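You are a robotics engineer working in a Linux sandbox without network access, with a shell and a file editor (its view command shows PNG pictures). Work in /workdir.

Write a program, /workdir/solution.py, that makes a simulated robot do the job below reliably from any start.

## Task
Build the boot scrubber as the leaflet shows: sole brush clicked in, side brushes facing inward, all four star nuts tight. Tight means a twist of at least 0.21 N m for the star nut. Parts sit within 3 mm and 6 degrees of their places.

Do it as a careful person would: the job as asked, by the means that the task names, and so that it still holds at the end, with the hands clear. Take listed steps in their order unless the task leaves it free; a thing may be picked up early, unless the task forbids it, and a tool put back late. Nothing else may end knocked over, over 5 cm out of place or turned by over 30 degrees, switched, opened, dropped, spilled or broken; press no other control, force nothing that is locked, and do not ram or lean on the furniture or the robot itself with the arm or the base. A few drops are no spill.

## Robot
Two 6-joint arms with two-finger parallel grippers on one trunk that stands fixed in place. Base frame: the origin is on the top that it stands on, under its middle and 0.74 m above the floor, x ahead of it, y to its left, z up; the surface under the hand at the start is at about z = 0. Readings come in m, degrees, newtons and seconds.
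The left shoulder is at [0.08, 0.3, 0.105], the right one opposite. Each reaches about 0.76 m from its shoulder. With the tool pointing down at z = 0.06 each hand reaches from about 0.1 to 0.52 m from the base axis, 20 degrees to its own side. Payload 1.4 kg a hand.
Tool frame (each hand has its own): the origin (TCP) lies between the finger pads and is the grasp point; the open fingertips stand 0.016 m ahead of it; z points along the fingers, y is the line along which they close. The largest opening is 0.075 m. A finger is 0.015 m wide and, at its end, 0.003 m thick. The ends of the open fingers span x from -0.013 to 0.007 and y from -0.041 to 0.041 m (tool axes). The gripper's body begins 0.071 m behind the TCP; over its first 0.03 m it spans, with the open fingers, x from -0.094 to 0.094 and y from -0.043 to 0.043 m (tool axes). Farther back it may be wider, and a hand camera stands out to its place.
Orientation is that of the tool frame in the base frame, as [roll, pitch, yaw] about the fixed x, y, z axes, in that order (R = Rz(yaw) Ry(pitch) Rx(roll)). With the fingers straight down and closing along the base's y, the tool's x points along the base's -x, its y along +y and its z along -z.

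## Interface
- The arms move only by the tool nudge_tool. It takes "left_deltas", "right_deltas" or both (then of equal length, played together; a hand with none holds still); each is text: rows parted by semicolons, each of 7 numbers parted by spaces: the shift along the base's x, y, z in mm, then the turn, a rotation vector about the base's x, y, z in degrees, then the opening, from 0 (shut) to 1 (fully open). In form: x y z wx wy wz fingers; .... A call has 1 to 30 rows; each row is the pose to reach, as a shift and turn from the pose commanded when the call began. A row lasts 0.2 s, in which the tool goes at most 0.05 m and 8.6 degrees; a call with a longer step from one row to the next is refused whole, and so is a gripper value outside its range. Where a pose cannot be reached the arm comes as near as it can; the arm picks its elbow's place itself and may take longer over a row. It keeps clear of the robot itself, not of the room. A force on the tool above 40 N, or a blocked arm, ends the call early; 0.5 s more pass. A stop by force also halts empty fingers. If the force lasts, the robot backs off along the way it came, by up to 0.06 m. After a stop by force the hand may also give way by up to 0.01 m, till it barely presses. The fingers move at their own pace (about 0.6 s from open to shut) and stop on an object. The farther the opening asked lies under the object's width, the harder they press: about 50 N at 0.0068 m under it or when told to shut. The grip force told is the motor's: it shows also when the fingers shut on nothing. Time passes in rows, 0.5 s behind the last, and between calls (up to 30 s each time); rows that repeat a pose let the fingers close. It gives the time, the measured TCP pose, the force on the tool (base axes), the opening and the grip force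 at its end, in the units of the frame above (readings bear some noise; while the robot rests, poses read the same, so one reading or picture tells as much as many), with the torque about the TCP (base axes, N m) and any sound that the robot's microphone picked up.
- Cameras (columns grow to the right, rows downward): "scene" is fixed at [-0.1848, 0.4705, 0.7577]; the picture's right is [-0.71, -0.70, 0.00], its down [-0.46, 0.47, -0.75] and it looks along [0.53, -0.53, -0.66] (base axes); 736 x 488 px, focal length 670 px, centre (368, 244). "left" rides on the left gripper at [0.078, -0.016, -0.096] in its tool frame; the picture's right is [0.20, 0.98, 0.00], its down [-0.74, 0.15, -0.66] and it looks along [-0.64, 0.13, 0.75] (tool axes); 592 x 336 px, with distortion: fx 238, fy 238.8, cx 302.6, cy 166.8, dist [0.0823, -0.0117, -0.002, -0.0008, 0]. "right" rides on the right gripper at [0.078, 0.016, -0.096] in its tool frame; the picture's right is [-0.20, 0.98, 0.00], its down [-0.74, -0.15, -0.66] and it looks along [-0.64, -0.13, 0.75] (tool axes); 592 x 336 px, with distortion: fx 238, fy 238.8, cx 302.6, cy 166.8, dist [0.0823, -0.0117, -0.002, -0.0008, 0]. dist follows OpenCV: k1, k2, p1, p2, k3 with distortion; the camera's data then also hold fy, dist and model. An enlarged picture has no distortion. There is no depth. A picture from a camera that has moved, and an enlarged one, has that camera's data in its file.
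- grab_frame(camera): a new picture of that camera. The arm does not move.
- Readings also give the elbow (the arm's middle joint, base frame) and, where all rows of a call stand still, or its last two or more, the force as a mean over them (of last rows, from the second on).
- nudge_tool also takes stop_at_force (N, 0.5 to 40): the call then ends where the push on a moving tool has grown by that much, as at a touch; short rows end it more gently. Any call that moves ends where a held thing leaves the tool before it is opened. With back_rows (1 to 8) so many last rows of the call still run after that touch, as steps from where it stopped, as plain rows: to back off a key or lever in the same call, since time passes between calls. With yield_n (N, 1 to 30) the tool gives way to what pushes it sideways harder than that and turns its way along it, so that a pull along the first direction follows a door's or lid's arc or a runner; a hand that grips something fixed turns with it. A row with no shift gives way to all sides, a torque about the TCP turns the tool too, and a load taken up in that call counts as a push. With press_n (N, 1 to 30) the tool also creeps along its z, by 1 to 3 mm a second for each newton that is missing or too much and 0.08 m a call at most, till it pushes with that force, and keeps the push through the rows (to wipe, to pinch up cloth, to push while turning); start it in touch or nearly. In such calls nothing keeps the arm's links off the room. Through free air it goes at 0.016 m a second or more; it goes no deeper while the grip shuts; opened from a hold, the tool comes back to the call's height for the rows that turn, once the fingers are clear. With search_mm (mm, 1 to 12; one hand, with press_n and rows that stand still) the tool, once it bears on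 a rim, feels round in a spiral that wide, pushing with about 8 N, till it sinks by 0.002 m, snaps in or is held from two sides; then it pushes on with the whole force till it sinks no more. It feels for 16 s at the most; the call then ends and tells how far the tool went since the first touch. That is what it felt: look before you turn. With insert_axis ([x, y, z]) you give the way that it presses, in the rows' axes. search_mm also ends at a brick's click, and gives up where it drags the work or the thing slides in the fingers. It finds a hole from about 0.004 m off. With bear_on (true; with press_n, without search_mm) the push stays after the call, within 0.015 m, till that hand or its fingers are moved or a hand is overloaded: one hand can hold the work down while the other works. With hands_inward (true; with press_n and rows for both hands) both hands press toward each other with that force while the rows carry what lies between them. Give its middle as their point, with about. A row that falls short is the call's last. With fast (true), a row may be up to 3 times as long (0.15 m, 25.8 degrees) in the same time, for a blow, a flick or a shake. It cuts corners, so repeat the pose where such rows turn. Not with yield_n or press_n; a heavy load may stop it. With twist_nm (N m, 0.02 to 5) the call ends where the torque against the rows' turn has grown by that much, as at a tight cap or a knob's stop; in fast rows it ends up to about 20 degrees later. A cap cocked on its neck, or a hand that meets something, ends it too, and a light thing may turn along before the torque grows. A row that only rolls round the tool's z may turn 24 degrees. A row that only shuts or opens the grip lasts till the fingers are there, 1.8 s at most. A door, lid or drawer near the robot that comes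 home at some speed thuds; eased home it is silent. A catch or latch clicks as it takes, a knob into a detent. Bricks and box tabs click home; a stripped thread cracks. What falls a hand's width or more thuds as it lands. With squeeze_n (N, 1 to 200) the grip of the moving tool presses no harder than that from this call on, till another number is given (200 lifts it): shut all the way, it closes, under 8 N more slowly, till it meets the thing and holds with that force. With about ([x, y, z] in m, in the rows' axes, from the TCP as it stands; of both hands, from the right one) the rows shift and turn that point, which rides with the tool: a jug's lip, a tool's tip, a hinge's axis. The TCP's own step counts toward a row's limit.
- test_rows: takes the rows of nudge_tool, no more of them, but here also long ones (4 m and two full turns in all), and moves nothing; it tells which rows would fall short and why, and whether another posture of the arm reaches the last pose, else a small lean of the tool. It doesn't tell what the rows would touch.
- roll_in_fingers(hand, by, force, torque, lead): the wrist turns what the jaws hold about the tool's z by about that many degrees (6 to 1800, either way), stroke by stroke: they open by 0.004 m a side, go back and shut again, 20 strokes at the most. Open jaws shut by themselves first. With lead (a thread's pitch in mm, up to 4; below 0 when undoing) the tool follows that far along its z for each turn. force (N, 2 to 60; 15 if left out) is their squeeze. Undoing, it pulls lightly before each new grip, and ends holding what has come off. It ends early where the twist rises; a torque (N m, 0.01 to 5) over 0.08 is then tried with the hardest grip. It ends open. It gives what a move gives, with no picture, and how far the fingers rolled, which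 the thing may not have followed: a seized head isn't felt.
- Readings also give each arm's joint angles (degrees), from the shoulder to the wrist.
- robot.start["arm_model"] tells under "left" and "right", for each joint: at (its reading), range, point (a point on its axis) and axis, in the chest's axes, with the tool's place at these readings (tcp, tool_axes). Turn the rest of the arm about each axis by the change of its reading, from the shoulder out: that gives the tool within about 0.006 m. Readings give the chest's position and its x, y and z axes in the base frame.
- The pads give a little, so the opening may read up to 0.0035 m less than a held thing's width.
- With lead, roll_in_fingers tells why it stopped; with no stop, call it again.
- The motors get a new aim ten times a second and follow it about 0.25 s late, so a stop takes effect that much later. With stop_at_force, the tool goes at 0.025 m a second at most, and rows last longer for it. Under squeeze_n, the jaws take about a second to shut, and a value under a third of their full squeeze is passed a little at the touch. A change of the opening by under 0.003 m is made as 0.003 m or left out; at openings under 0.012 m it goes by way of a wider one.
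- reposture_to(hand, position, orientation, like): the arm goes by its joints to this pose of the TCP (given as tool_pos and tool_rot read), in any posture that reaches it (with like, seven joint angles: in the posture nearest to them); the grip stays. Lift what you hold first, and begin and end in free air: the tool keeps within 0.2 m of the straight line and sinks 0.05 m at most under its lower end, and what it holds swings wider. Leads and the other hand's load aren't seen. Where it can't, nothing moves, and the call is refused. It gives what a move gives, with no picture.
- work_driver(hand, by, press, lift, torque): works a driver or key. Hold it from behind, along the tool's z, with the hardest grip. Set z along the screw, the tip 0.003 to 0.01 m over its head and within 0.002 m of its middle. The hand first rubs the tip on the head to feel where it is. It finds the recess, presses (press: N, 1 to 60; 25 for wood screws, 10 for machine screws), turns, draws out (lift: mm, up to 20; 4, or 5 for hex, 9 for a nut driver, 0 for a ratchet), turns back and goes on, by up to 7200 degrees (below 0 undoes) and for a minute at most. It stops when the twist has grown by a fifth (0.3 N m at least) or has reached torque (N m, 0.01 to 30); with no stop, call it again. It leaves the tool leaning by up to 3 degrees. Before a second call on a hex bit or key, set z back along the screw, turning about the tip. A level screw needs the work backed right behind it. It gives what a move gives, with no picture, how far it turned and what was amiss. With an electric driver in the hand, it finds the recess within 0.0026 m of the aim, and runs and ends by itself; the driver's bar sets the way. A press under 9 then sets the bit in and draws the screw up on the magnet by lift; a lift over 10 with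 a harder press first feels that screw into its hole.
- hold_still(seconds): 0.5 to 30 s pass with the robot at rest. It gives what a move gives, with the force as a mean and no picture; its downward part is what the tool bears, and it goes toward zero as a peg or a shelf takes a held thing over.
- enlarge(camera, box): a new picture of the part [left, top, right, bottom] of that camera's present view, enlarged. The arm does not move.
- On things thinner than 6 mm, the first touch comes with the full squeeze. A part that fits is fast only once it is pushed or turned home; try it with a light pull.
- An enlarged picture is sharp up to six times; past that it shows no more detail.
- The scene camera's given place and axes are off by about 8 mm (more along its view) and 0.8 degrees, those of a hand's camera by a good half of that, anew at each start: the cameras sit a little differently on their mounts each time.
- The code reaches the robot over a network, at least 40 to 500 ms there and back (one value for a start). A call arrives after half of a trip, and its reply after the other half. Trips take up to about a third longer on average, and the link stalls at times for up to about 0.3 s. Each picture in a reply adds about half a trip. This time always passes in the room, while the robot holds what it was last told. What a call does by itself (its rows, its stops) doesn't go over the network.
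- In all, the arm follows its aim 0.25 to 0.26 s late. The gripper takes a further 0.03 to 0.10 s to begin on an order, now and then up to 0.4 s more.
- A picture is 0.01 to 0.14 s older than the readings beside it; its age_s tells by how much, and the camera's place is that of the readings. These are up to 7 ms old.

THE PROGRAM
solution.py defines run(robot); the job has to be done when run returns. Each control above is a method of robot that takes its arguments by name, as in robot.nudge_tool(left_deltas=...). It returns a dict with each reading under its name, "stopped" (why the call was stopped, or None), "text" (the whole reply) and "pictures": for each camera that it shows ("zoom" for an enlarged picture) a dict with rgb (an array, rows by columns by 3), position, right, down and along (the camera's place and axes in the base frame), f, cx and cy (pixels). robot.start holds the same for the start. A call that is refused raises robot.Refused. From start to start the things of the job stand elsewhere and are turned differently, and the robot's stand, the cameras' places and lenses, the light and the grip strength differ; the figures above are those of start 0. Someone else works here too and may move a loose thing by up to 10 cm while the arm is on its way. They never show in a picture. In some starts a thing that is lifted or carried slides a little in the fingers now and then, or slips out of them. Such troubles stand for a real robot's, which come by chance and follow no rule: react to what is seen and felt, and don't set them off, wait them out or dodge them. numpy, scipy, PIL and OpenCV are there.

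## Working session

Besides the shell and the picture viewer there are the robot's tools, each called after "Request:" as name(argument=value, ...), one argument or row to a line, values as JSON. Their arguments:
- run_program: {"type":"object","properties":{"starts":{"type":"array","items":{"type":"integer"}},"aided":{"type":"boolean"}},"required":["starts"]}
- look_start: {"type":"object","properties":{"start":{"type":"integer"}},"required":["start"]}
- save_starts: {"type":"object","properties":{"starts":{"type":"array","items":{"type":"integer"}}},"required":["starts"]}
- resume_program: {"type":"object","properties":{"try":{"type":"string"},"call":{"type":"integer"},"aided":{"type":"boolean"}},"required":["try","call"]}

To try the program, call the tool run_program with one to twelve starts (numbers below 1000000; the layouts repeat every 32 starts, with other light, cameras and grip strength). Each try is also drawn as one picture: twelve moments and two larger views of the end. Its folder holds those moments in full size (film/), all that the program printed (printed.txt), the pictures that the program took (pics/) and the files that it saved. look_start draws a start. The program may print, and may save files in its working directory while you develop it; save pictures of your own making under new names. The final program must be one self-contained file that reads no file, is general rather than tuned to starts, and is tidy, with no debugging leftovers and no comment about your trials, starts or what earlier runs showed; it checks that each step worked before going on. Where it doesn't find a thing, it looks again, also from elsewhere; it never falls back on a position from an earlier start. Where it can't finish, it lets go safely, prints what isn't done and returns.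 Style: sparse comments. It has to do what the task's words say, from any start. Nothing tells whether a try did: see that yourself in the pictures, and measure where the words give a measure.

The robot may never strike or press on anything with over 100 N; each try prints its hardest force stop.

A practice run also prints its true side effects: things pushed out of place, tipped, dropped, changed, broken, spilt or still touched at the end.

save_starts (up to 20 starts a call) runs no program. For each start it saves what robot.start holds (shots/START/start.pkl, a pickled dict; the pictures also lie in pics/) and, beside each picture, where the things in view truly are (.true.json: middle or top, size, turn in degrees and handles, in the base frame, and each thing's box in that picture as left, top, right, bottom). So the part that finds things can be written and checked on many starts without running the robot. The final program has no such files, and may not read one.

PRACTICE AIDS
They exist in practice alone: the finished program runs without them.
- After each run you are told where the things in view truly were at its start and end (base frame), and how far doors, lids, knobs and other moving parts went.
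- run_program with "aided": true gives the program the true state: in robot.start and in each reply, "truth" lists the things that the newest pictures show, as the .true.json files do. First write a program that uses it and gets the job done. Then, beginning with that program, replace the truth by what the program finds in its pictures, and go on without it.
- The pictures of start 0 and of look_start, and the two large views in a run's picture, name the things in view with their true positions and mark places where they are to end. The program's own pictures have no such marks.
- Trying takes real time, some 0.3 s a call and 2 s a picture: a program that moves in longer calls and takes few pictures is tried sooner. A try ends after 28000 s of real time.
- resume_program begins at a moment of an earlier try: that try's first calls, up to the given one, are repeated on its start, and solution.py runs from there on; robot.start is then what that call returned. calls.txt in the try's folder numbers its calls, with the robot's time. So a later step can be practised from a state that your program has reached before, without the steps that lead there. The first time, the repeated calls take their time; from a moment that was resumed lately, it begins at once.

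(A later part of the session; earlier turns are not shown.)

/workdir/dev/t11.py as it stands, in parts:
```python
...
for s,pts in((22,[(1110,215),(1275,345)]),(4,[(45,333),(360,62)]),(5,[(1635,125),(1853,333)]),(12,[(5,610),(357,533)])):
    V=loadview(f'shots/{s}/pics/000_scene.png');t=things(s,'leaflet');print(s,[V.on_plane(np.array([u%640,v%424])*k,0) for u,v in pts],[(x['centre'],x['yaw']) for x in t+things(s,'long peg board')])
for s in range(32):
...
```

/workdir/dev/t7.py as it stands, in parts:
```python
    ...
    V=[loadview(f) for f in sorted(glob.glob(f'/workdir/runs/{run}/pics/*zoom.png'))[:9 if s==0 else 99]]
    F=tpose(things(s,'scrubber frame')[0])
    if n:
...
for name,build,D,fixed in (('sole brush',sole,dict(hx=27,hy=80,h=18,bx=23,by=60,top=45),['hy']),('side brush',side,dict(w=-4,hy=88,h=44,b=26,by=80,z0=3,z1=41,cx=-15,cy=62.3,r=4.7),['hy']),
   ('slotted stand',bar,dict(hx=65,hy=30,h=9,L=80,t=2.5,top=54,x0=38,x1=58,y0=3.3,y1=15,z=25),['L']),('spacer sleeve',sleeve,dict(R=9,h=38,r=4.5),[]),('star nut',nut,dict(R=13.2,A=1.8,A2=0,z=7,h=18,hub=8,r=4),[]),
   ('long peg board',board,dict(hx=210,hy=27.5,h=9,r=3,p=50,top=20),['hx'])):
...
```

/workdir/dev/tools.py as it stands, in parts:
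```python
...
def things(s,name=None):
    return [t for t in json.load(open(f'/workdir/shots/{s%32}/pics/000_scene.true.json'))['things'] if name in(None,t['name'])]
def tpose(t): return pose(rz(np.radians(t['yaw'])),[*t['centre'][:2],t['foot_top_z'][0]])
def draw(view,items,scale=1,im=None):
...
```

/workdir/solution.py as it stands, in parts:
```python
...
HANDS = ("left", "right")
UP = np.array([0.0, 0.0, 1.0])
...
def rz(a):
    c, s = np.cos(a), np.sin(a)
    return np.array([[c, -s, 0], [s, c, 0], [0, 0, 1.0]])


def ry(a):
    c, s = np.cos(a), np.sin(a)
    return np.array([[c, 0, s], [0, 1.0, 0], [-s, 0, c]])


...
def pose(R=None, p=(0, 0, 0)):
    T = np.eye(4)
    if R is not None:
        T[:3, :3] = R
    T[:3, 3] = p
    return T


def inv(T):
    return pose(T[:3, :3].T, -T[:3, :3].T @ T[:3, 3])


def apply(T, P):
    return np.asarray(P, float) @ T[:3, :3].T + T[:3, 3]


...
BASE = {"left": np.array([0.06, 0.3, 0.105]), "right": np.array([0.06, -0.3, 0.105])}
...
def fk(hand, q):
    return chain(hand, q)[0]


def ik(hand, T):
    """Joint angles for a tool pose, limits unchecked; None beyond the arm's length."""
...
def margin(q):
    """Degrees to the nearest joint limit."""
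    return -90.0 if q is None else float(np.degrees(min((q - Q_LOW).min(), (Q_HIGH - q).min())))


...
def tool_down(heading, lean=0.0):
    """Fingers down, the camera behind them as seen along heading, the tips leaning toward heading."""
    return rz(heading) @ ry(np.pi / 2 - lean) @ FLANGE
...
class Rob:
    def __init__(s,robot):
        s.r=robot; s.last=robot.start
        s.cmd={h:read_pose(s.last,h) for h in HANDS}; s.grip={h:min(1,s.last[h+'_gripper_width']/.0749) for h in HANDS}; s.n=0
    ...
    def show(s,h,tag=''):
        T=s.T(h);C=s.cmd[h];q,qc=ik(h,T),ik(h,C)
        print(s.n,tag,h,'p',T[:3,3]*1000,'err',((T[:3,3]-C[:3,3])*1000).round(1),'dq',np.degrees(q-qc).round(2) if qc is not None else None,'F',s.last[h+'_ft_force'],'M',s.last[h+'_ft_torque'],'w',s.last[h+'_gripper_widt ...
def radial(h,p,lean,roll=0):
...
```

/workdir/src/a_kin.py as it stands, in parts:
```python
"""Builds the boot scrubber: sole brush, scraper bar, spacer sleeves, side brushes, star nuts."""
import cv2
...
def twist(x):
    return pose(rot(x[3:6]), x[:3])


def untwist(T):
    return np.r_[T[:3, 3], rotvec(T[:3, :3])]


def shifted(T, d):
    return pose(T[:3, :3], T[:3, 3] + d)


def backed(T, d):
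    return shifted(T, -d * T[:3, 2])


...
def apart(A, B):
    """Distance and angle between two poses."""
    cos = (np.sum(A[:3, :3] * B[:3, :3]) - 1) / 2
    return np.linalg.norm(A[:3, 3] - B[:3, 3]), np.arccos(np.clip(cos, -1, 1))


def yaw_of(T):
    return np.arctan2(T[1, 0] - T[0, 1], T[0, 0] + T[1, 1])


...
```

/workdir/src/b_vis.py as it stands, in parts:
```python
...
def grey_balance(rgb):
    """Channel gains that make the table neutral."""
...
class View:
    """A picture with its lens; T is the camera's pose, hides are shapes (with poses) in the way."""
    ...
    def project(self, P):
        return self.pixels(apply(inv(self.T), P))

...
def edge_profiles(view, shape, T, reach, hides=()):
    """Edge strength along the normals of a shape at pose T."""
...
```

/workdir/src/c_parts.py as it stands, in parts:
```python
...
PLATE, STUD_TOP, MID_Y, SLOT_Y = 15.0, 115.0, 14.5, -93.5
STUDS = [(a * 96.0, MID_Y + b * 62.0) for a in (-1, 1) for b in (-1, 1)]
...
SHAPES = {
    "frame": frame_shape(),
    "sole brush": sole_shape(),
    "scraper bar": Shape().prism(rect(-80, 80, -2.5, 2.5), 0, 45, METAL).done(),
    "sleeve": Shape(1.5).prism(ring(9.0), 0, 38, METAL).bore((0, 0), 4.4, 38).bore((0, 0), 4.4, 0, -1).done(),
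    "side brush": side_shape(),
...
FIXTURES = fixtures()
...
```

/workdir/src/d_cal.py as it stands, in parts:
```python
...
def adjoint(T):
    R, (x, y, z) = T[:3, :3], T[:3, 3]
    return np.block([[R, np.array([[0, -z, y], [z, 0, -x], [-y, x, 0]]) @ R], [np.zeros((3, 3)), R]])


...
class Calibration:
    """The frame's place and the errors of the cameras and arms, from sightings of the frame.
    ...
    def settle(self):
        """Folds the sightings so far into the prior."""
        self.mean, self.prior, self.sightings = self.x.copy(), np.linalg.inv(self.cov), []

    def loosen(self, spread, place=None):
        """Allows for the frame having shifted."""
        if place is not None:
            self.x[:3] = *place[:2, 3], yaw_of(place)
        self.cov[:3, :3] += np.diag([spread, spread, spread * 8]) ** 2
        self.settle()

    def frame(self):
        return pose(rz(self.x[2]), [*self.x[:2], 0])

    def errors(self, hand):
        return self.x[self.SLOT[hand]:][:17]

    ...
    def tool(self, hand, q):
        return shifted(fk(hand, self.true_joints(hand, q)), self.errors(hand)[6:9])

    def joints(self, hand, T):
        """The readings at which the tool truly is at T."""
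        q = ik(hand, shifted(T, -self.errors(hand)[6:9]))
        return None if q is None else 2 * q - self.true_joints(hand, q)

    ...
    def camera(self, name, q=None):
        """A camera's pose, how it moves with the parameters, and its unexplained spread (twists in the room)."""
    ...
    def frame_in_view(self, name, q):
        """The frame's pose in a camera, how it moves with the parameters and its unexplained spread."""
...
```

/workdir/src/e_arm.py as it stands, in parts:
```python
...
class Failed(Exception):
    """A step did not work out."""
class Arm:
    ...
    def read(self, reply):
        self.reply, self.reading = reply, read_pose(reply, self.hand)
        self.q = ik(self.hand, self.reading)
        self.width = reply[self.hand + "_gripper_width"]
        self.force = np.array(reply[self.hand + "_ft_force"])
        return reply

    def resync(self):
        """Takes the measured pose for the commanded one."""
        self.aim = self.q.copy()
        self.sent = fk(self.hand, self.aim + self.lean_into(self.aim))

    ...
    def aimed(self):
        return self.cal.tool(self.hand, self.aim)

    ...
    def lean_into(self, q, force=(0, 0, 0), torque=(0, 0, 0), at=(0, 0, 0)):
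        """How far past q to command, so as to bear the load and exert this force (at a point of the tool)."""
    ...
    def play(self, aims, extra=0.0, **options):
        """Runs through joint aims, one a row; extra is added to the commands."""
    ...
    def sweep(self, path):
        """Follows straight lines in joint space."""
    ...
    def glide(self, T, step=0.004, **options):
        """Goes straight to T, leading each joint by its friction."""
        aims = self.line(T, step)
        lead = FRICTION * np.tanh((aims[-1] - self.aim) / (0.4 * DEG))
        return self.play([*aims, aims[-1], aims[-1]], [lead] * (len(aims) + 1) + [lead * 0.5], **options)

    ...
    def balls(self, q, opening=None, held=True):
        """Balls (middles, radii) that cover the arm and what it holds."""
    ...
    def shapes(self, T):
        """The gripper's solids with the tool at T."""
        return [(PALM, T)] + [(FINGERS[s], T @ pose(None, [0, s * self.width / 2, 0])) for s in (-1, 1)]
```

```bash
cd /workdir; cat >> src/c_parts.py <<'E'


class Thing:
    def __init__(self, kind, T):
        self.kind, self.shape, self.T = kind, SHAPES[kind], T
        self.seat = None

    def middle(self):
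        return apply(self.T, self.shape.middle)


def mm(x, y, z, turn=0.0):
    return pose(rz(turn * DEG), np.array([x, y, z]) / 1000)


def grips(heading, leans, best, height, along=(0,)):
    """Tool poses on a part, each with a cost; height is that of the lowest fingertip."""
    out = []
    for lean in np.radians(leans):
        z = height + 16 * np.cos(lean) + max(7 * np.sin(lean), -13 * np.sin(lean))
        for d in along:
            G = rz(heading * DEG) @ [d, 0, z] / 1000
            out.append((pose(tool_down(heading * DEG, lean), G), abs(lean / DEG - best) / 25 + abs(d) / 30))
    return out


def turns(n):
    return [pose(rz(2 * np.pi * k / n)) for k in range(n)]


GRIPS = {
    "sole brush": grips(90, range(-30, 41, 10), 10, 3),
    "scraper bar": grips(0, range(-30, 46, 10), 10, 17, (0, -25, 25)),
    "sleeve": grips(0, range(-20, 51, 10), 20, 14),
    "side brush": sum((grips(a, range(-30, 41, 10), 10, 11) for a in (90, -90)), []),
    "nut": grips(0, (-20, -10, 0, 5, 10, 15, 20, 25, 30, 35, 40, 45), 10, 4),
}
ALIKE = {"sole brush": turns(2), "scraper bar": turns(2), "sleeve": turns(18), "side brush": turns(1), "nut": turns(14)}
WIDTH = {"sole brush": 0.054, "scraper bar": 0.005, "sleeve": 0.018, "side brush": 0.052, "nut": 0.0295}
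WEIGHT = {"sole brush": 1.2, "scraper bar": 1.5, "sleeve": 0.3, "side brush": 1.5, "nut": 0.2}
SEATS = {
    "sole brush": [mm(0, MID_Y, PLATE)],
    "scraper bar": [mm(0, SLOT_Y, PLATE)],
    "sleeve": [mm(x, y, PLATE) for x, y in STUDS],
    "side brush": [mm(-82, MID_Y, PLATE + 38), mm(82, MID_Y, PLATE + 38, 180)],
    "nut": [mm(x, y, PLATE + 82) for x, y in STUDS],
}
ENTRY = {"sole brush": 0.0048, "scraper bar": 0.024, "sleeve": 0.1, "side brush": 0.062, "nut": 0.018}
E
cat > src/f_cell.py <<'E'


# ---------------------------------------------------------------- the work cell

class Cell:
    """What is known of the room, with looking and free moves."""

    def __init__(self, robot):
        self.robot = robot
        self.cal = Calibration(robot.start)
        self.arms = {h: Arm(robot, h, self.cal) for h in HANDS}
        self.gains = {name: grey_balance(pic["rgb"]) for name, pic in robot.start["pictures"].items()}
        self.lens = {name: View(pic, self.gains[name]) for name, pic in robot.start["pictures"].items()}
        self.frame, self.things = Thing("frame", np.eye(4)), []
        self.rng = np.random.default_rng(1)

    def other(self, arm):
        return self.arms[HANDS[arm.hand == "left"]]

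    def standing(self, skip=()):
        held = [arm.held for arm in self.arms.values()]
        return [t for t in [self.frame] + self.things if t not in held and t not in skip]

    def clearance(self, arm, q, opening=None, held=True, skip=(), more=(), within=0.02):
        P, r = arm.balls(q, opening, held)
        least = min(within, (P[:, 2] - r).min(), FIXTURES.gap(P[:-3], r[:-3], within))
        low, high = (P - r[:, None]).min(0) - within, (P + r[:, None]).max(0) + within
        for t in [*self.standing(skip), *more]:
            middle = t.middle()
            if np.linalg.norm(middle - np.clip(middle, low, high)) < np.linalg.norm(t.shape.high - t.shape.middle):
                least = min(least, t.shape.gap(apply(inv(t.T), P), r, within))
        return least

    def arm_gap(self, arm, q):
        other = self.other(arm)
        (P, r), (Q, s) = arm.balls(q), other.balls(other.aim)
        P, r, Q, s = P[r > 0.009], r[r > 0.009], Q[s > 0.009], s[s > 0.009]
        return (np.linalg.norm(P[:, None] - Q, axis=2) - r[:, None] - s).min() - 0.03

    def hub(self, arm, heading, roll, radius=0.3, height=0.21):
        """Joints for a drawn-in pose above everything on the table."""
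        p = BASE[arm.hand] * [1, 1, 0] + rz(heading) @ [radius, 0, height]
        q = ik(arm.hand, pose(tool_down(heading, (0.3 + 2 * (height - 0.15) + max(radius - 0.35, 0) * 1.5)), p))
        return np.r_[q[:5], roll]

    def raised(self, arm, q, by):
        T = shifted(arm.cal.tool(arm.hand, q), UP * by)
        for lean in (0, 0.15, 0.3, 0.45, 0.6):
            up = arm.cal.joints(arm.hand, pose(rz(q[0]) @ ry(-lean) @ rz(-q[0]) @ T[:3, :3], T[:3, 3]))
            if margin(up) > 1:
                return up
        return q

    def route(self, arm, goal, room):
        ends = [(fk(arm.hand, q), min(self.clearance(arm, q, within=room), self.arm_gap(arm, q))) for q in (arm.aim, goal)]
        known = {}

        def free(a, b):
            key = (a.tobytes(), b.tobytes())
            if key not in known:
                n = int(np.abs(b - a) @ [0.5, 0.45, 0.4, 0.25, 0.2, 0.1] / 0.02) + 2
                known[key] = all(clear(a + (b - a) * u) for u in self.rng.permutation(n)[:, None] / n + 1 / n)
            return known[key]

        def clear(q):
            T = fk(arm.hand, q)
            need = min(room, *(gap - 0.002 + 0.12 * apart(T, E)[0] for E, gap in ends))
            return self.clearance(arm, q, within=room) >= need and self.arm_gap(arm, q) >= need

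        def vias(q):
            return [q] + [self.raised(arm, q, by) for by in (0.04, 0.08, 0.14)]

        paths = [[a, b, goal] for a in vias(arm.aim) for b in vias(goal)]
        for size in ((0.38, 0.2), (0.3, 0.21), (0.3, 0.28)):
            hubs = [self.hub(arm, q[0], q[5], *size) for q in (arm.aim, goal)]
            paths += [[a, *hubs, b, goal] for a in vias(arm.aim) for b in vias(goal)]
        paths.sort(key=lambda path: np.abs(np.diff([arm.aim] + path, axis=0)).max(1).sum())
        for path in paths:
            legs = [(a, b) for a, b in zip([arm.aim] + path, path) if np.abs(a - b).max() > 1e-9]
            if all(free(a, b) for a, b in legs):
                return [b for _, b in legs]
        return None

    def travel(self, arm, goal, room=0.018):
        """Moves through free air to joints or to a tool pose."""
        goal = arm.joints(goal) if goal.ndim == 2 else goal
        path = self.route(arm, goal, room)
        if path is None and not self.parked(self.other(arm)):
            self.park(self.other(arm))
            path = self.route(arm, goal, room)
        if path is None:
            path = self.route(arm, goal, room / 3)
        if path is None:
            raise Failed("no free way for the %s arm" % arm.hand)
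        if path:
            arm.sweep(path)

    def rest(self, arm):
        return self.hub(arm, arm.side * 1.15, 0, 0.24, 0.22)

    def parked(self, arm):
        return np.abs(arm.aim - self.rest(arm)).max() < 0.02

    def park(self, arm):
        path = self.route(arm, self.rest(arm), 0.018) or self.route(arm, self.rest(arm), 0.006)
        if path:
            arm.sweep(path)

    def look(self, name, around=None):
        """A picture with the calibrated pose; enlarged so as to show the given points, if any."""
        arm, lens = self.arms.get(name), self.lens[name]
        lens.T = self.cal.camera(name, arm and arm.q)[0]
        if around is None:
            reply = self.robot.grab_frame(camera=name)
        else:
            uv = np.clip(lens.project(around), 0, lens.size)
            size = np.full(2, min(max(np.ptp(uv, axis=0) / lens.size), 1)).clip(1 / 6) * lens.size
            low = np.clip((uv.min(0) + uv.max(0) - size) / 2, 0, lens.size - size)
            reply = self.robot.enlarge(camera=name, box=[int(v) for v in (*low, *(low + size))])
        view = View(next(iter(reply["pictures"].values())), self.gains[name])
        view.name, view.q = name, None
        if arm:
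            view.q = ik(name, view.T @ inv(self.cal.mount[name]))
            view.q = view.q + PLAY * np.tanh((ik(name, arm.sent) - arm.lean_into(arm.aim) - view.q) / 0.004)
        self.place_view(view)
        return view

    def place_view(self, view):
        view.T = self.cal.camera(view.name, view.q)[0]
        if view.name in HANDS:
            view.tool = self.cal.tool(view.name, view.q)
            view.hides = self.arms[view.name].shapes(view.tool)

    def in_the_way(self, view, but):
        hides = [(t.shape, t.T) for t in self.standing([but]) if t.kind != "wall"]
        arm = self.arms.get(view.name)
        if arm and arm.held not in (None, but):
            hides.append((arm.held.shape, view.tool @ arm.in_hand))
        return hides

    def sight_frame(self, view, need=0.4):
        """Fits the frame in a view and learns from it; gives its pose as this view has it, or None."""
        cov = self.cal.spread(view.name, view.q)
        sd = np.sqrt(np.diag(cov))
        start = np.clip(2.5 * (sd[:3].max() + 0.12 * sd[3:].max()), 0.004, 0.035)
        reaches = [r for r in (0.035, 0.025, 0.018, 0.012, 0.008, 0.005, 0.003) if r < start * 1.3] + [0.002, 0.001, 0.001]
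        fit = Fit([view], self.frame.shape, self.cal.frame(), cov, reaches, self.in_the_way(view, self.frame))
        if fit.support < need:
            return None
        M = inv(view.T) @ fit.T
        measured = fit.T @ twist(np.linalg.solve(fit.info + 25 * np.eye(6), np.linalg.solve(cov, fit.x)))
        self.cal.add(view.name, view.q, inv(view.T) @ measured, fit.info)
        self.frame.T = self.cal.frame()
        self.place_view(view)
        return view.T @ M

    def viewpoints(self, arm, count):
        """Joint poses from which the hand's camera shows the frame."""
        middle, out = apply(self.frame.T, [0, 0, 0.02]), []
        for _ in range(6000):
            heading = np.arctan2(*(middle - BASE[arm.hand])[1::-1]) + self.rng.uniform(-0.7, 0.7)
            q = self.hub(arm, heading, self.rng.uniform(-1.8, 1.8), self.rng.uniform(0.2, 0.48), self.rng.uniform(0.17, 0.23))
            q[3:5] += self.rng.uniform(-0.4, 0.4, 2)
            if margin(q) < 3:
                continue
            T = self.cal.tool(arm.hand, q)
            d = apply(inv(T @ self.cal.eye(arm.hand)), middle)
            if T[2, 3] > 0.17 and d[2] > 0.15 and abs(d[0] / d[2]) < 0.5 and -0.45 < d[1] / d[2] < -0.1:
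                if self.clearance(arm, q, within=0.05) > 0.04 and self.arm_gap(arm, q) > 0.03:
                    out.append(q)
                    if len(out) == count:
                        break
        return out

    def calibrate(self, arm, wanted=7):
        poses, good = self.viewpoints(arm, 60), 0
        for _ in range(min(wanted + 5, len(poses))):
            def gain(q):
                M, J, noise = self.cal.frame_in_view(arm.hand, q)
                blur = np.diag([0.001] * 3 + [0.006] * 3) ** 2 * np.linalg.norm(M[:3, 3]) ** 2 + noise
                worth = np.linalg.slogdet(np.eye(6) + np.linalg.solve(blur, J @ self.cal.cov @ J.T))[1]
                return worth - 0.8 * np.abs(q - arm.aim).max()
            q = poses.pop(int(np.argmax([gain(q) for q in poses])))
            self.travel(arm, q, 0.018 if good > 2 else 0.035)
            good += self.sight_frame(self.look(arm.hand)) is not None
            if good == wanted:
                return
        if good < 3:
            raise Failed("the %s hand's camera doesn't find the frame" % arm.hand)
E
cat > src/h_job.py <<'E'


# ---------------------------------------------------------------- picking and fitting

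HOVER = 0.06
ABOVE = 0.012


class Job(Cell):
    def openings(self, kind):
        return [min(WIDTH[kind] + extra, OPEN) for extra in (0.024, 0.016, 0.01)]

    def rate(self, arm, poses, kind, opening, skip=(), more=()):
        """The cost of passing through these tool poses, by joint margins and clearance."""
        qs = [self.cal.joints(arm.hand, T) for T in poses]
        spare = min(map(margin, qs))
        if spare < 1.5:
            return np.inf
        room = min(self.clearance(arm, q, opening, False, skip, more, 0.012) for q in qs)
        return np.inf if room < 0.001 else 8 / spare + 0.004 / room

    def rate_pick(self, arm, kind, G, skip=(), more=()):
        """The cost of taking a part at tool pose G, and the opening for it."""
        if margin(self.cal.joints(arm.hand, shifted(G, UP * 0.03))) < 1:
            return np.inf, 0
        best = np.inf, 0
        for k, opening in enumerate(self.openings(kind)):
            cost = self.rate(arm, [G, backed(G, 0.02), backed(G, HOVER)], kind, opening, skip, more) + 0.7 * k
            best = min(best, (cost, opening))
            if cost < 2:
                break
        return best

    def rate_seat(self, arm, kind, G, skip):
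        poses = [shifted(G, UP * (ENTRY[kind] + ABOVE)), shifted(G, UP * ENTRY[kind] / 2), G, backed(G, 0.03)]
        return self.rate(arm, poses, kind, WIDTH[kind] + 0.01, skip)

    def free_seats(self, kind):
        taken = [t.seat for t in self.things if t.kind == kind]
        return [k for k in range(len(SEATS[kind])) if k not in taken]

    def best_seat(self, arm, thing, grip):
        """The cheapest (cost, seat, the part's pose on the frame) for a part held this way."""
        return min(((self.rate_seat(arm, thing.kind, self.frame.T @ SEATS[thing.kind][k] @ S @ grip, [thing]), k, SEATS[thing.kind][k] @ S)
                    for k in self.free_seats(thing.kind) for S in ALIKE[thing.kind]), key=lambda o: o[0])

    def ways_to_pick(self, thing):
        """(cost, arm, the turn of the part, grip, opening), cheapest first."""
        ways = []
        for arm in self.arms.values():
            for grip, cost in GRIPS[thing.kind]:
                rated = [(*self.rate_pick(arm, thing.kind, thing.T @ S @ grip), S) for S in ALIKE[thing.kind]]
                more, opening, S = min(rated, key=lambda o: o[0])
                if more < np.inf:
                    ways.append((cost + more, arm, S, grip, opening))
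        return sorted(ways, key=lambda way: way[0])

    def plan(self, thing):
        best = None
        for cost, arm, S, grip, opening in self.ways_to_pick(thing):
            if best is None or cost + 0.5 < best[0]:
                total = cost + self.best_seat(arm, thing, grip)[0]
                if total < (best[0] if best else np.inf):
                    best = total, arm, S, grip, opening
        return best

    def sight_thing(self, arm, thing, doubt=0.008):
        shape = thing.shape
        small = thing.kind in ("sleeve", "nut")
        around = thing.middle() + np.vstack([np.eye(3), -np.eye(3)]) * 0.04 if small else None
        view = self.look(arm.hand, around)
        spread = [doubt, doubt, 0.0015, 0.005, 0.005, 0.3 if thing.kind == "nut" else 0.05]
        hides = self.in_the_way(view, thing)
        starts = [np.r_[np.zeros(5), a] for a in ((0, 0.3, -0.3) if thing.kind == "nut" else (0,))]
        fit = max((Fit([view], shape, thing.T, spread, reaches, hides, x) for x in starts
                   for reaches in ([0.012, 0.008, 0.005, 0.003, 0.002, 0.001, 0.001], [0.005, 0.003, 0.002, 0.001, 0.001])),
                  key=lambda f: f.support)
        return fit

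    def sight_held(self, arm, view):
        thing = arm.held
        A = adjoint(inv(arm.in_hand))
        spread = A @ np.diag([0.002, 0.001, 0.002, 0.01, 0.03, 0.01]) ** 2 @ A.T
        fit = Fit([view], thing.shape, view.tool @ arm.in_hand, spread, [0.004, 0.003, 0.002, 0.001, 0.001])
        arm.in_hand = inv(view.tool) @ fit.T
        return fit

    def pick(self, thing, arm, S, grip, opening):
        self.park(self.other(arm))
        thing.T = thing.T @ S
        arm.opening = opening
        self.travel(arm, backed(thing.T @ grip, HOVER))
        fit = self.sight_thing(arm, thing)
        if fit.support < 0.3:
            raise Failed("the %s isn't where it was" % thing.kind)
        thing.T = fit.T if thing.kind != "sleeve" else fit.T @ pose(rz(-fit.x[5]))
        G = thing.T @ grip
        arm.settle(backed(G, 0.045))
        arm.glide(G)
        arm.grip(0)
        if abs(arm.width - WIDTH[thing.kind]) > 0.006:
            raise Failed("the %s isn't between the fingers" % thing.kind)
        arm.held, arm.in_hand = thing, inv(arm.tool()) @ thing.T
        arm.in_hand[1, 3] = inv(grip)[1, 3]
        arm.glide(shifted(arm.aimed(), UP * 0.028))

    def line_up(self, arm, place):
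        """Brings the held part to rest just above its way in; gives the frame as the hand sees it."""
        thing, F = arm.held, self.frame.T
        above = shifted(place, UP * (ENTRY[thing.kind] + ABOVE))
        self.travel(arm, shifted(F @ above @ inv(arm.in_hand), UP * 0.0))
        for _ in range(4):
            arm.settle(F @ above @ inv(arm.in_hand))
            view = self.look(arm.hand)
            seen = self.sight_frame(view, 0.3)
            F = F if seen is None else seen
            small = thing.kind in ("sleeve", "nut")
            if small:
                view = self.look(arm.hand, apply(view.tool @ arm.in_hand, thing.shape.middle) + np.vstack([np.eye(3), -np.eye(3)]) * 0.035)
            self.sight_held(arm, view)
            if small:
                arm.in_hand = arm.in_hand @ pose(rz(-yaw_of(inv(F @ above) @ view.tool @ arm.in_hand)))
            d, a = apart(F @ above, view.tool @ arm.in_hand)
            if d < 0.001 and a < 0.4 * DEG:
                break
        return F

    def let_go(self, arm, T):
        thing = arm.held
        arm.grip(WIDTH[thing.kind] + 0.012)
        thing.T, arm.held = T, None
        arm.glide(backed(arm.aimed(), 0.035), 0.008)
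E
cat > dev/hooks.py <<'E'


# ======== dev only
import pickle, time, os, builtins
np.set_printoptions(precision=2,suppress=True,linewidth=200)
_out=open('out.txt','w');_t=[0];_c=[0];_k=[0];os.makedirs('o',exist_ok=True)
def print(*a,**k): builtins.print('%d|%d'%(_c[0],_t[0]),*a,file=_out,flush=True)
class Logged:
    def __init__(s,r): s.r=r;s.start=r.start;s.Refused=r.Refused;s.truth=r.start.get('truth');s.last=r.start
    def __getattr__(s,name):
        def f(**k):
            r=getattr(s.r,name)(**k);_c[0]+=1;_t[0]=r.get('time_s',_t[0]);s.last=r
            if 'truth' in r: s.truth=r['truth']
            for a in r:
                if 'reach' in a or 'sound' in a or 'hear' in a: print('   !',a,r[a])
            if r.get('stopped'): print('   ! stopped',r['stopped'])
            return r
        return f
def v6(T): x=untwist(T);return np.r_[x[:3]*1000,x[3:]/DEG]
def overlay(view,items,tag):
    sc=1.5;im=cv2.resize(view.rgb[:,:,::-1],None,fx=sc,fy=sc,interpolation=cv2.INTER_CUBIC)
    for shape,T,hides in items:
        e=edge_profiles(view,shape,T,3,hides)
        for u in ([] if e is None else e['uv']):
            u=np.round((u+.5)*sc-.5).astype(int);im[u[1],u[0]]=(0,0,255);im[u[1],u[0]+1]=(0,255,255)
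    _k[0]+=1;name='o/%03d_%s.jpg'%(_c[0],tag.replace(' ',''));cv2.imwrite(name,im,[1,88])
def wrapm(cls,name,after):
    f=getattr(cls,name)
    def g(s,*a,**k):
        t=time.process_time();r=f(s,*a,**k);after(s,r,time.process_time()-t,*a,**k);return r
    setattr(cls,name,g)
_fits=[]
wrapm(Fit,'__init__',lambda s,r,dt,*a,**k:_fits.append(s) or (len(_fits)>50 and _fits.pop(0)))
def _sf(s,r,dt,view,*a,**k):
    f=_fits[-1];print(' frame',view.name,'sup %.2f'%f.support,f.count,'x',np.r_[f.x[:3]*1000,f.x[3:]/DEG],'sd',np.sqrt(np.diag(f.cov))[:3]*1000,'' if r is not None else 'REJECTED')
    overlay(view,[(s.frame.shape,r if r is not None else f.T,s.in_the_way(view,s.frame))],'frame')
wrapm(Cell,'sight_frame',_sf)
_views=[]
wrapm(Cell,'look',lambda s,r,dt,*a,**k:_views.append(r) or (len(_views)>5 and _views.pop(0)))
def _st(s,f,dt,arm,thing,*a,**k):
    print(' thing',thing.kind,'sup %.2f'%f.support,f.count,'x',np.r_[f.x[:3]*1000,f.x[3:]/DEG],'sd',np.sqrt(np.diag(f.cov))[:3]*1000);overlay(_views[-1],[(thing.shape,f.T,s.in_the_way(_views[-1],thing))],thing.kind)
wrapm(Job,'sight_thing',_st)
def _sh(s,f,dt,arm,view,*a,**k):
    print(' held sup %.2f'%f.support,f.count,'x',np.r_[f.x[:3]*1000,f.x[3:]/DEG],'sd',np.sqrt(np.diag(f.cov))*np.r_[[1000]*3,[57]*3]);overlay(view,[(arm.held.shape,f.T,())],'held')
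wrapm(Job,'sight_held',_sh)
def show(arm,tag=''):
    print(' ',tag,arm.hand,'at',arm.tool()[:3,3]*1000,'err',(arm.tool()[:3,3]-arm.aimed()[:3,3])*1000,'dq',(arm.q-arm.aim)/DEG,'F',arm.force,'M',arm.reply[arm.hand+'_ft_torque'],'w %.1f'%(arm.width*1000))
for _n in('settle','glide','grip'): wrapm(Arm,_n,lambda s,r,dt,*a,_n=_n,**k:show(s,_n))
wrapm(Job,'plan',lambda s,r,dt,t:print('plan',t.kind,t.middle()*1000,r and (round(r[0],1),r[1].hand,'lean %.0f'%(np.arcsin(-r[3][2,0])/DEG),r[4]),'cpu %.1f'%dt))
wrapm(Cell,'route',lambda s,r,dt,*a:(r is None or dt>1) and print('  route',r and len(r),'cpu %.1f'%dt))
wrapm(Cell,'calibrate',lambda s,r,dt,arm,*a:print('cal',arm.hand,s.cal.errors(arm.hand)*np.r_[[57.3]*6,[1000]*6,[57.3]*5],'frame',s.cal.x[:3]*[1000,1000,57.3],'cpu %.1f'%dt))
NAMES={'scrubber frame':'frame','spacer sleeve':'sleeve','star nut':'nut','slotted stand':'stand','long peg board':'board'}
def from_truth(job):
    job.robot.grab_frame(camera='scene');job.things=[]
    for t in job.robot.truth:
        kind=NAMES.get(t['name'],t['name']);T=pose(rz(t['yaw']*DEG),[*t['centre'][:2],t['foot_top_z'][0]])
        if kind=='frame': job.frame.T=T;job.cal.loosen(0,T)
        elif kind=='leaflet': job.things+=[Thing(kind,T@mm(0,-96.5,0)),Thing('wall',T@mm(0,100,0))]
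        elif kind in SHAPES: job.things.append(Thing(kind,T))
def tell(job,name):
    job.robot.grab_frame(camera='scene');tr=job.robot.truth
    f=[t for t in tr if t['name']=='scrubber frame'][0];F=pose(rz(job.cal.x[2]),[*f['centre'][:2],0])
    print('TRUTH frame',f['centre'],f['yaw'],[(apply(inv(F),t['centre'])*1000,t['yaw']-f['yaw'],t['tilt'],t['foot_top_z']) for t in tr if NAMES.get(t['name'],t['name'])==name and np.linalg.norm(apply(inv(F),t['centre'])[:2])<.16])
E
cat > dev/y1.py <<'E'
def push(arm,T,force,rows=8):
    q=arm.joints(T)
    arm.play([q]*(rows+2),[arm.lean_into(q,-UP*force*min(1,(k+1)/rows)) for k in range(rows+2)]);show(arm,'push %g'%force)
def run(robot):
    robot=Logged(robot);job=Job(robot)
    from_truth(job)
    for arm in job.arms.values(): job.park(arm)
    from_truth(job)
    job.sight_frame(job.look('scene',apply(job.frame.T,job.frame.shape.corners)*1.0))
    for arm in job.arms.values(): job.calibrate(arm);job.park(arm)
    for kind in('sole brush','scraper bar','sleeve','side brush'):
      for thing in [t for t in job.things if t.kind==kind]:
        plan=job.plan(thing)
        if plan is None: continue
        _,arm,S,grip,opening=plan
        job.pick(thing,arm,S,grip,opening)
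        _,k,place=job.best_seat(arm,thing,inv(arm.in_hand))
        F=job.line_up(arm,place);G=F@place@inv(arm.in_hand);e=ENTRY[kind]
        arm.glide(shifted(G,UP*max(e-.008,-.003)),.002)
        job.look(arm.hand)
        if arm.tool()[2,3]-G[2,3]>e-.003:
            arm.read(robot.nudge_tool(**{arm.hand+'_deltas':';'.join(['0 0 0 0 0 0 0']*3)},press_n=10,search_mm=4,insert_axis=[0,0,-1]));print({a:b for a,b in robot.last.items() if not a.startswith(('left_','right_','chest','text','truth'))});show(arm,'search')
            job.look(arm.hand)
        if e>.01: arm.glide(G)
        for f in((5,10,15,20,25,30) if kind=='sole brush' else (5,)): push(arm,G,f,3)
        push(arm,G,0,3)
        job.let_go(arm,job.frame.T@place);thing.seat=k;arm.resync();arm.settle()
        job.look(arm.hand);tell(job,kind);job.cal.loosen(.0005)
E
cat > build.sh <<'E'
#!/bin/bash
# ./build.sh [dev files...]  -> solution.py
cd /workdir; cat src/*.py "$@" > solution.py; python3 -m py_compile solution.py && wc -l solution.py
E
chmod +x build.sh; ./build.sh dev/hooks.py dev/y1.py
cat > dev/offline.py <<'E'
import pickle,sys,os
os.chdir('/tmp');exec(open('/workdir/solution.py').read())
def print(*a,**k): builtins.print(*a)
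class Fake:
    Refused=KeyError
    def __init__(s,n):
        import json
        s.start=pickle.load(open(f'/workdir/shots/{n}/start.pkl','rb'));s.truth=json.load(open(f'/workdir/shots/{n}/pics/000_scene.true.json'))['things']
    def grab_frame(s,**k): pass
if __name__=='__main__':
  for n in map(int,sys.argv[1:]):
    job=Job(Fake(n));from_truth(job);print('=====',n)
    for arm in job.arms.values():
        print('park',len(job.route(arm,job.rest(arm),.018) or []),job.rest(arm)/DEG);arm.aim=job.rest(arm)
    for arm in job.arms.values(): t=time.time();print(len(job.viewpoints(arm,60)),time.time()-t)
    for kind in GRIPS:
        for t in job.things:
            if t.kind==kind:
                p=job.plan(t)
                if p: _,t.seat,place=job.best_seat(p[1],t,p[3]);t.T=job.frame.T@place
E
python3 dev/offline.py 2 3
```

```text
1251 solution.py
===== 2
park 1 [ 65.89 -16.5   97.39  73.9    0.     0.  ]
park 1 [-65.89 -16.5   97.39  73.9   -0.     0.  ]
60 0.19475054740905762
60 0.10270237922668457
plan sole brush [252. 313.  23.] (np.float64(2.9), 'left', 'lean 10', 0.075) cpu 0.0
plan scraper bar [466.  326.   31.5] (np.float64(1.9), 'left', 'lean 10', 0.029) cpu 0.1
plan sleeve [357. -97.  19.] (np.float64(1.8), 'right', 'lean 30', 0.041999999999999996) cpu 0.6
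plan sleeve [427. 177.  19.] (np.float64(1.8), 'left', 'lean 30', 0.041999999999999996) cpu 0.5
plan sleeve [380. -14.  19.] (np.float64(1.8), 'right', 'lean 30', 0.041999999999999996) cpu 0.7
plan sleeve [ 521. -220.   28.] (np.float64(2.0), 'right', 'lean 40', 0.041999999999999996) cpu 0.1
plan side brush [273. 450.  22.] (np.float64(1.6), 'left', 'lean 10', 0.075) cpu 0.0
plan side brush [ 198. -170.   22.] (np.float64(1.8), 'left', 'lean 20', 0.075) cpu 0.0
plan nut [478.61  -0.48  17.75] (np.float64(2.3), 'left', 'lean 20', 0.0535) cpu 0.5
plan nut [ 463.78 -294.96    8.75] (np.float64(2.4), 'right', 'lean 25', 0.0535) cpu 0.2
plan nut [558.63  23.46   8.75] (np.float64(2.6), 'left', 'lean 30', 0.0535) cpu 0.2
plan nut [ 408.78 -258.97    8.75] (np.float64(2.8), 'right', 'lean 35', 0.0535) cpu 0.2
===== 3
park 1 [ 65.89 -16.5   97.39  73.9    0.     0.  ]
park 1 [-65.89 -16.5   97.39  73.9   -0.     0.  ]
60 0.12148308753967285
60 0.09316706657409668
plan sole brush [374. 337.  23.] (np.float64(3.0), 'left', 'lean 10', 0.075) cpu 0.0
plan scraper bar [476.  201.   31.5] (np.float64(2.7), 'left', 'lean 10', 0.029) cpu 0.1
plan sleeve [447. -39.  19.] (np.float64(1.8), 'right', 'lean 30', 0.041999999999999996) cpu 0.6
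plan sleeve [435. -97.  19.] (np.float64(1.8), 'right', 'lean 30', 0.041999999999999996) cpu 0.6
plan sleeve [ 375. -159.   19.] (np.float64(1.8), 'left', 'lean 30', 0.041999999999999996) cpu 0.5
plan sleeve [ 426. -168.   19.] (np.float64(1.9), 'right', 'lean 30', 0.041999999999999996) cpu 0.3
plan side brush [215. 371.  22.] (np.float64(1.6), 'left', 'lean 10', 0.075) cpu 0.0
plan side brush [ 332. -290.   22.] None cpu 0.0
plan nut [552.59  89.49   8.75] (np.float64(2.2), 'left', 'lean 25', 0.0535) cpu 0.2
plan nut [ 596.85 -151.76    8.75] (np.float64(2.3), 'right', 'lean 25', 0.0535) cpu 0.1
plan nut [426.63  40.46   8.75] (np.float64(2.3), 'left', 'lean 15', 0.0535) cpu 0.9
plan nut [  94.68 -172.62    8.75] (np.float64(2.3), 'left', 'lean 20', 0.0535) cpu 0.8
```

Request:
run_program(
  starts=[2,10],
  aided=true,
)

```text
start 2: the program crashed; ended at 160 s after 67 calls; force stops 0; side effects: bs sole is still touched; picture: runs/013_start2/film.png
truly, at the start (base frame, m): scrubber frame middle [0.218, 0.091, 0.058], turned 4.0 degrees; side brush middle [0.273, 0.45, 0.022], turned 124.0 degrees; side brush middle [0.198, -0.17, 0.022], turned -168.0 degrees; scraper bar middle [0.466, 0.326, 0.031], turned -92.0 degrees; spacer sleeve middle [0.357, -0.097, 0.019], turned -156.0 degrees; spacer sleeve middle [0.427, 0.177, 0.019], turned -84.0 degrees; spacer sleeve middle [0.38, -0.014, 0.019], turned -60.0 degrees; spacer sleeve middle [0.521, -0.22, 0.028], turned -109.0 degrees; sole brush middle [0.252, 0.313, 0.023], turned -79.0 degrees; star nut middle [0.478, 0.0, 0.018], turned -38.0 degrees; star nut middle [0.463, -0.295, 0.009], turned 3.0 degrees; star nut middle [0.558, 0.023, 0.009], turned 36.0 degrees; star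 nut middle [0.408, -0.259, 0.009], turned 2.0 degrees; slotted stand middle [0.466, 0.326, 0.013], turned -92.0 degrees; long peg board middle [0.5, -0.04, 0.01], turned -90.0 degrees; leaflet middle [0.701, 0.198, 0.133], turned -90.0 degrees
truly, at the end (base frame, m): scrubber frame middle [0.218, 0.091, 0.058], turned 4.0 degrees; side brush middle [0.273, 0.45, 0.022], turned 124.0 degrees; side brush middle [0.198, -0.17, 0.022], turned -168.0 degrees; scraper bar middle [0.466, 0.326, 0.031], turned -92.0 degrees; spacer sleeve middle [0.357, -0.097, 0.019], turned -156.0 degrees; spacer sleeve middle [0.427, 0.177, 0.019], turned -84.0 degrees; spacer sleeve middle [0.38, -0.014, 0.019], turned -60.0 degrees; spacer sleeve middle [0.521, -0.22, 0.028], turned -109.0 degrees; sole brush middle [0.217, 0.108, 0.043], turned -175.0 degrees; star nut middle [0.478, 0.0, 0.018], turned -38.0 degrees; star nut middle [0.463, -0.295, 0.009], turned 3.0 degrees; star nut middle [0.558, 0.023, 0.009], turned 36.0 degrees; star nut middle [0.408, -0.259, 0.009], turned 2.0 degrees; long peg board middle [0.5, -0.04, 0.01], turned -90.0 degrees; slotted stand middle [0.466, 0.326, 0.013], turned -92.0 degrees
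Traceback (most recent call last):
  File "solution.py", line 767, in play
    reply = self.read(self.robot.nudge_tool(**{self.hand + "_deltas": text}, **options))
                      ~~~~~~~~~~~~~~~~~~~~~^^^^^^^^^^^^^^^^^^^^^^^^^^^^^^^^^^^^^^^^^^^^
  File "solution.py", line 1172, in f
    r=getattr(s.r,name)(**k);_c[0]+=1;_t[0]=r.get('time_s',_t[0]);s.last=r
Refused: row 1 steps farther than a row can; nothing moved

During handling of the above exception, another exception occurred:

Traceback (most recent call last):
  File "solution.py", line 1249, in run
    push(arm,G,0,3)
    ~~~~^^^^^^^^^^^
  File "solution.py", line 1226, in push
    arm.play([q]*(rows+2),[arm.lean_into(q,-UP*force*min(1,(k+1)/rows)) for k in range(rows+2)]);show(arm,'push %g'%force)
    ~~~~~~~~^^^^^^^^^^^^^^^^^^^^^^^^^^^^^^^^^^^^^^^^^^^^^^^^^^^^^^^^^^^^^^^^^^^^^^^^^^^^^^^^^^^^
  File "solution.py", line 769, in play
    raise Failed(str(why))
<run_path>.Failed: row 1 steps farther than a row can; nothing moved

start 10: the program crashed; ended at 152 s after 66 calls; force stops 0; side effects: bs sole is still touched; picture: runs/013_start10/film.png
truly, at the start (base frame, m): scrubber frame middle [0.322, 0.05, 0.058], turned -90.0 degrees; side brush middle [0.211, 0.436, 0.022], turned -173.0 degrees; side brush middle [0.289, -0.2, 0.022], turned -90.0 degrees; scraper bar middle [0.479, 0.365, 0.031], turned -77.0 degrees; spacer sleeve middle [0.154, -0.025, 0.019], turned -145.0 degrees; spacer sleeve middle [0.334, -0.134, 0.019], turned 8.0 degrees; spacer sleeve middle [0.478, 0.231, 0.019], turned 173.0 degrees; spacer sleeve middle [0.467, 0.145, 0.019], turned 57.0 degrees; sole brush middle [0.274, 0.248, 0.023], turned -94.0 degrees; star nut middle [0.399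, 0.247, 0.009], turned -158.0 degrees; star nut middle [0.563, -0.314, 0.009], turned 163.0 degrees; star nut middle [0.504, -0.191, 0.018], turned -90.0 degrees; star nut middle [0.44, -0.349, 0.009], turned 56.0 degrees; slotted stand middle [0.479, 0.365, 0.013], turned -77.0 degrees; long peg board middle [0.5, -0.09, 0.01], turned -90.0 degrees; leaflet middle [0.686, 0.101, 0.133], turned -89.0 degrees
truly, at the end (base frame, m): scrubber frame middle [0.323, 0.05, 0.058], turned -90.0 degrees; side brush middle [0.211, 0.436, 0.022], turned -173.0 degrees; side brush middle [0.289, -0.2, 0.022], turned -90.0 degrees; scraper bar middle [0.479, 0.365, 0.031], turned -77.0 degrees; spacer sleeve middle [0.154, -0.025, 0.019], turned -145.0 degrees; spacer sleeve middle [0.478, 0.231, 0.019], turned 173.0 degrees; spacer sleeve middle [0.467, 0.145, 0.019], turned 57.0 degrees; sole brush middle [0.337, 0.05, 0.039], turned -90.0 degrees; star nut middle [0.399, 0.247, 0.009], turned -158.0 degrees; star nut middle [0.563, -0.314, 0.009], turned 163.0 degrees; star nut middle [0.504, -0.191, 0.018], turned -90.0 degrees; long peg board middle [0.5, -0.09, 0.01], turned -90.0 degrees; leaflet middle [0.686, 0.101, 0.133], turned -89.0 degrees; slotted stand middle [0.479, 0.365, 0.013], turned -77.0 degrees
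Traceback (most recent call last):
  File "solution.py", line 767, in play
    reply = self.read(self.robot.nudge_tool(**{self.hand + "_deltas": text}, **options))
                      ~~~~~~~~~~~~~~~~~~~~~^^^^^^^^^^^^^^^^^^^^^^^^^^^^^^^^^^^^^^^^^^^^
  File "solution.py", line 1172, in f
    r=getattr(s.r,name)(**k);_c[0]+=1;_t[0]=r.get('time_s',_t[0]);s.last=r
Refused: row 1 steps farther than a row can; nothing moved

During handling of the above exception, another exception occurred:

Traceback (most recent call last):
  File "solution.py", line 1249, in run
    push(arm,G,0,3)
    ~~~~^^^^^^^^^^^
  File "solution.py", line 1226, in push
    arm.play([q]*(rows+2),[arm.lean_into(q,-UP*force*min(1,(k+1)/rows)) for k in range(rows+2)]);show(arm,'push %g'%force)
    ~~~~~~~~^^^^^^^^^^^^^^^^^^^^^^^^^^^^^^^^^^^^^^^^^^^^^^^^^^^^^^^^^^^^^^^^^^^^^^^^^^^^^^^^^^^^
  File "solution.py", line 769, in play
    raise Failed(str(why))
<run_path>.Failed: row 1 steps farther than a row can; nothing moved
```

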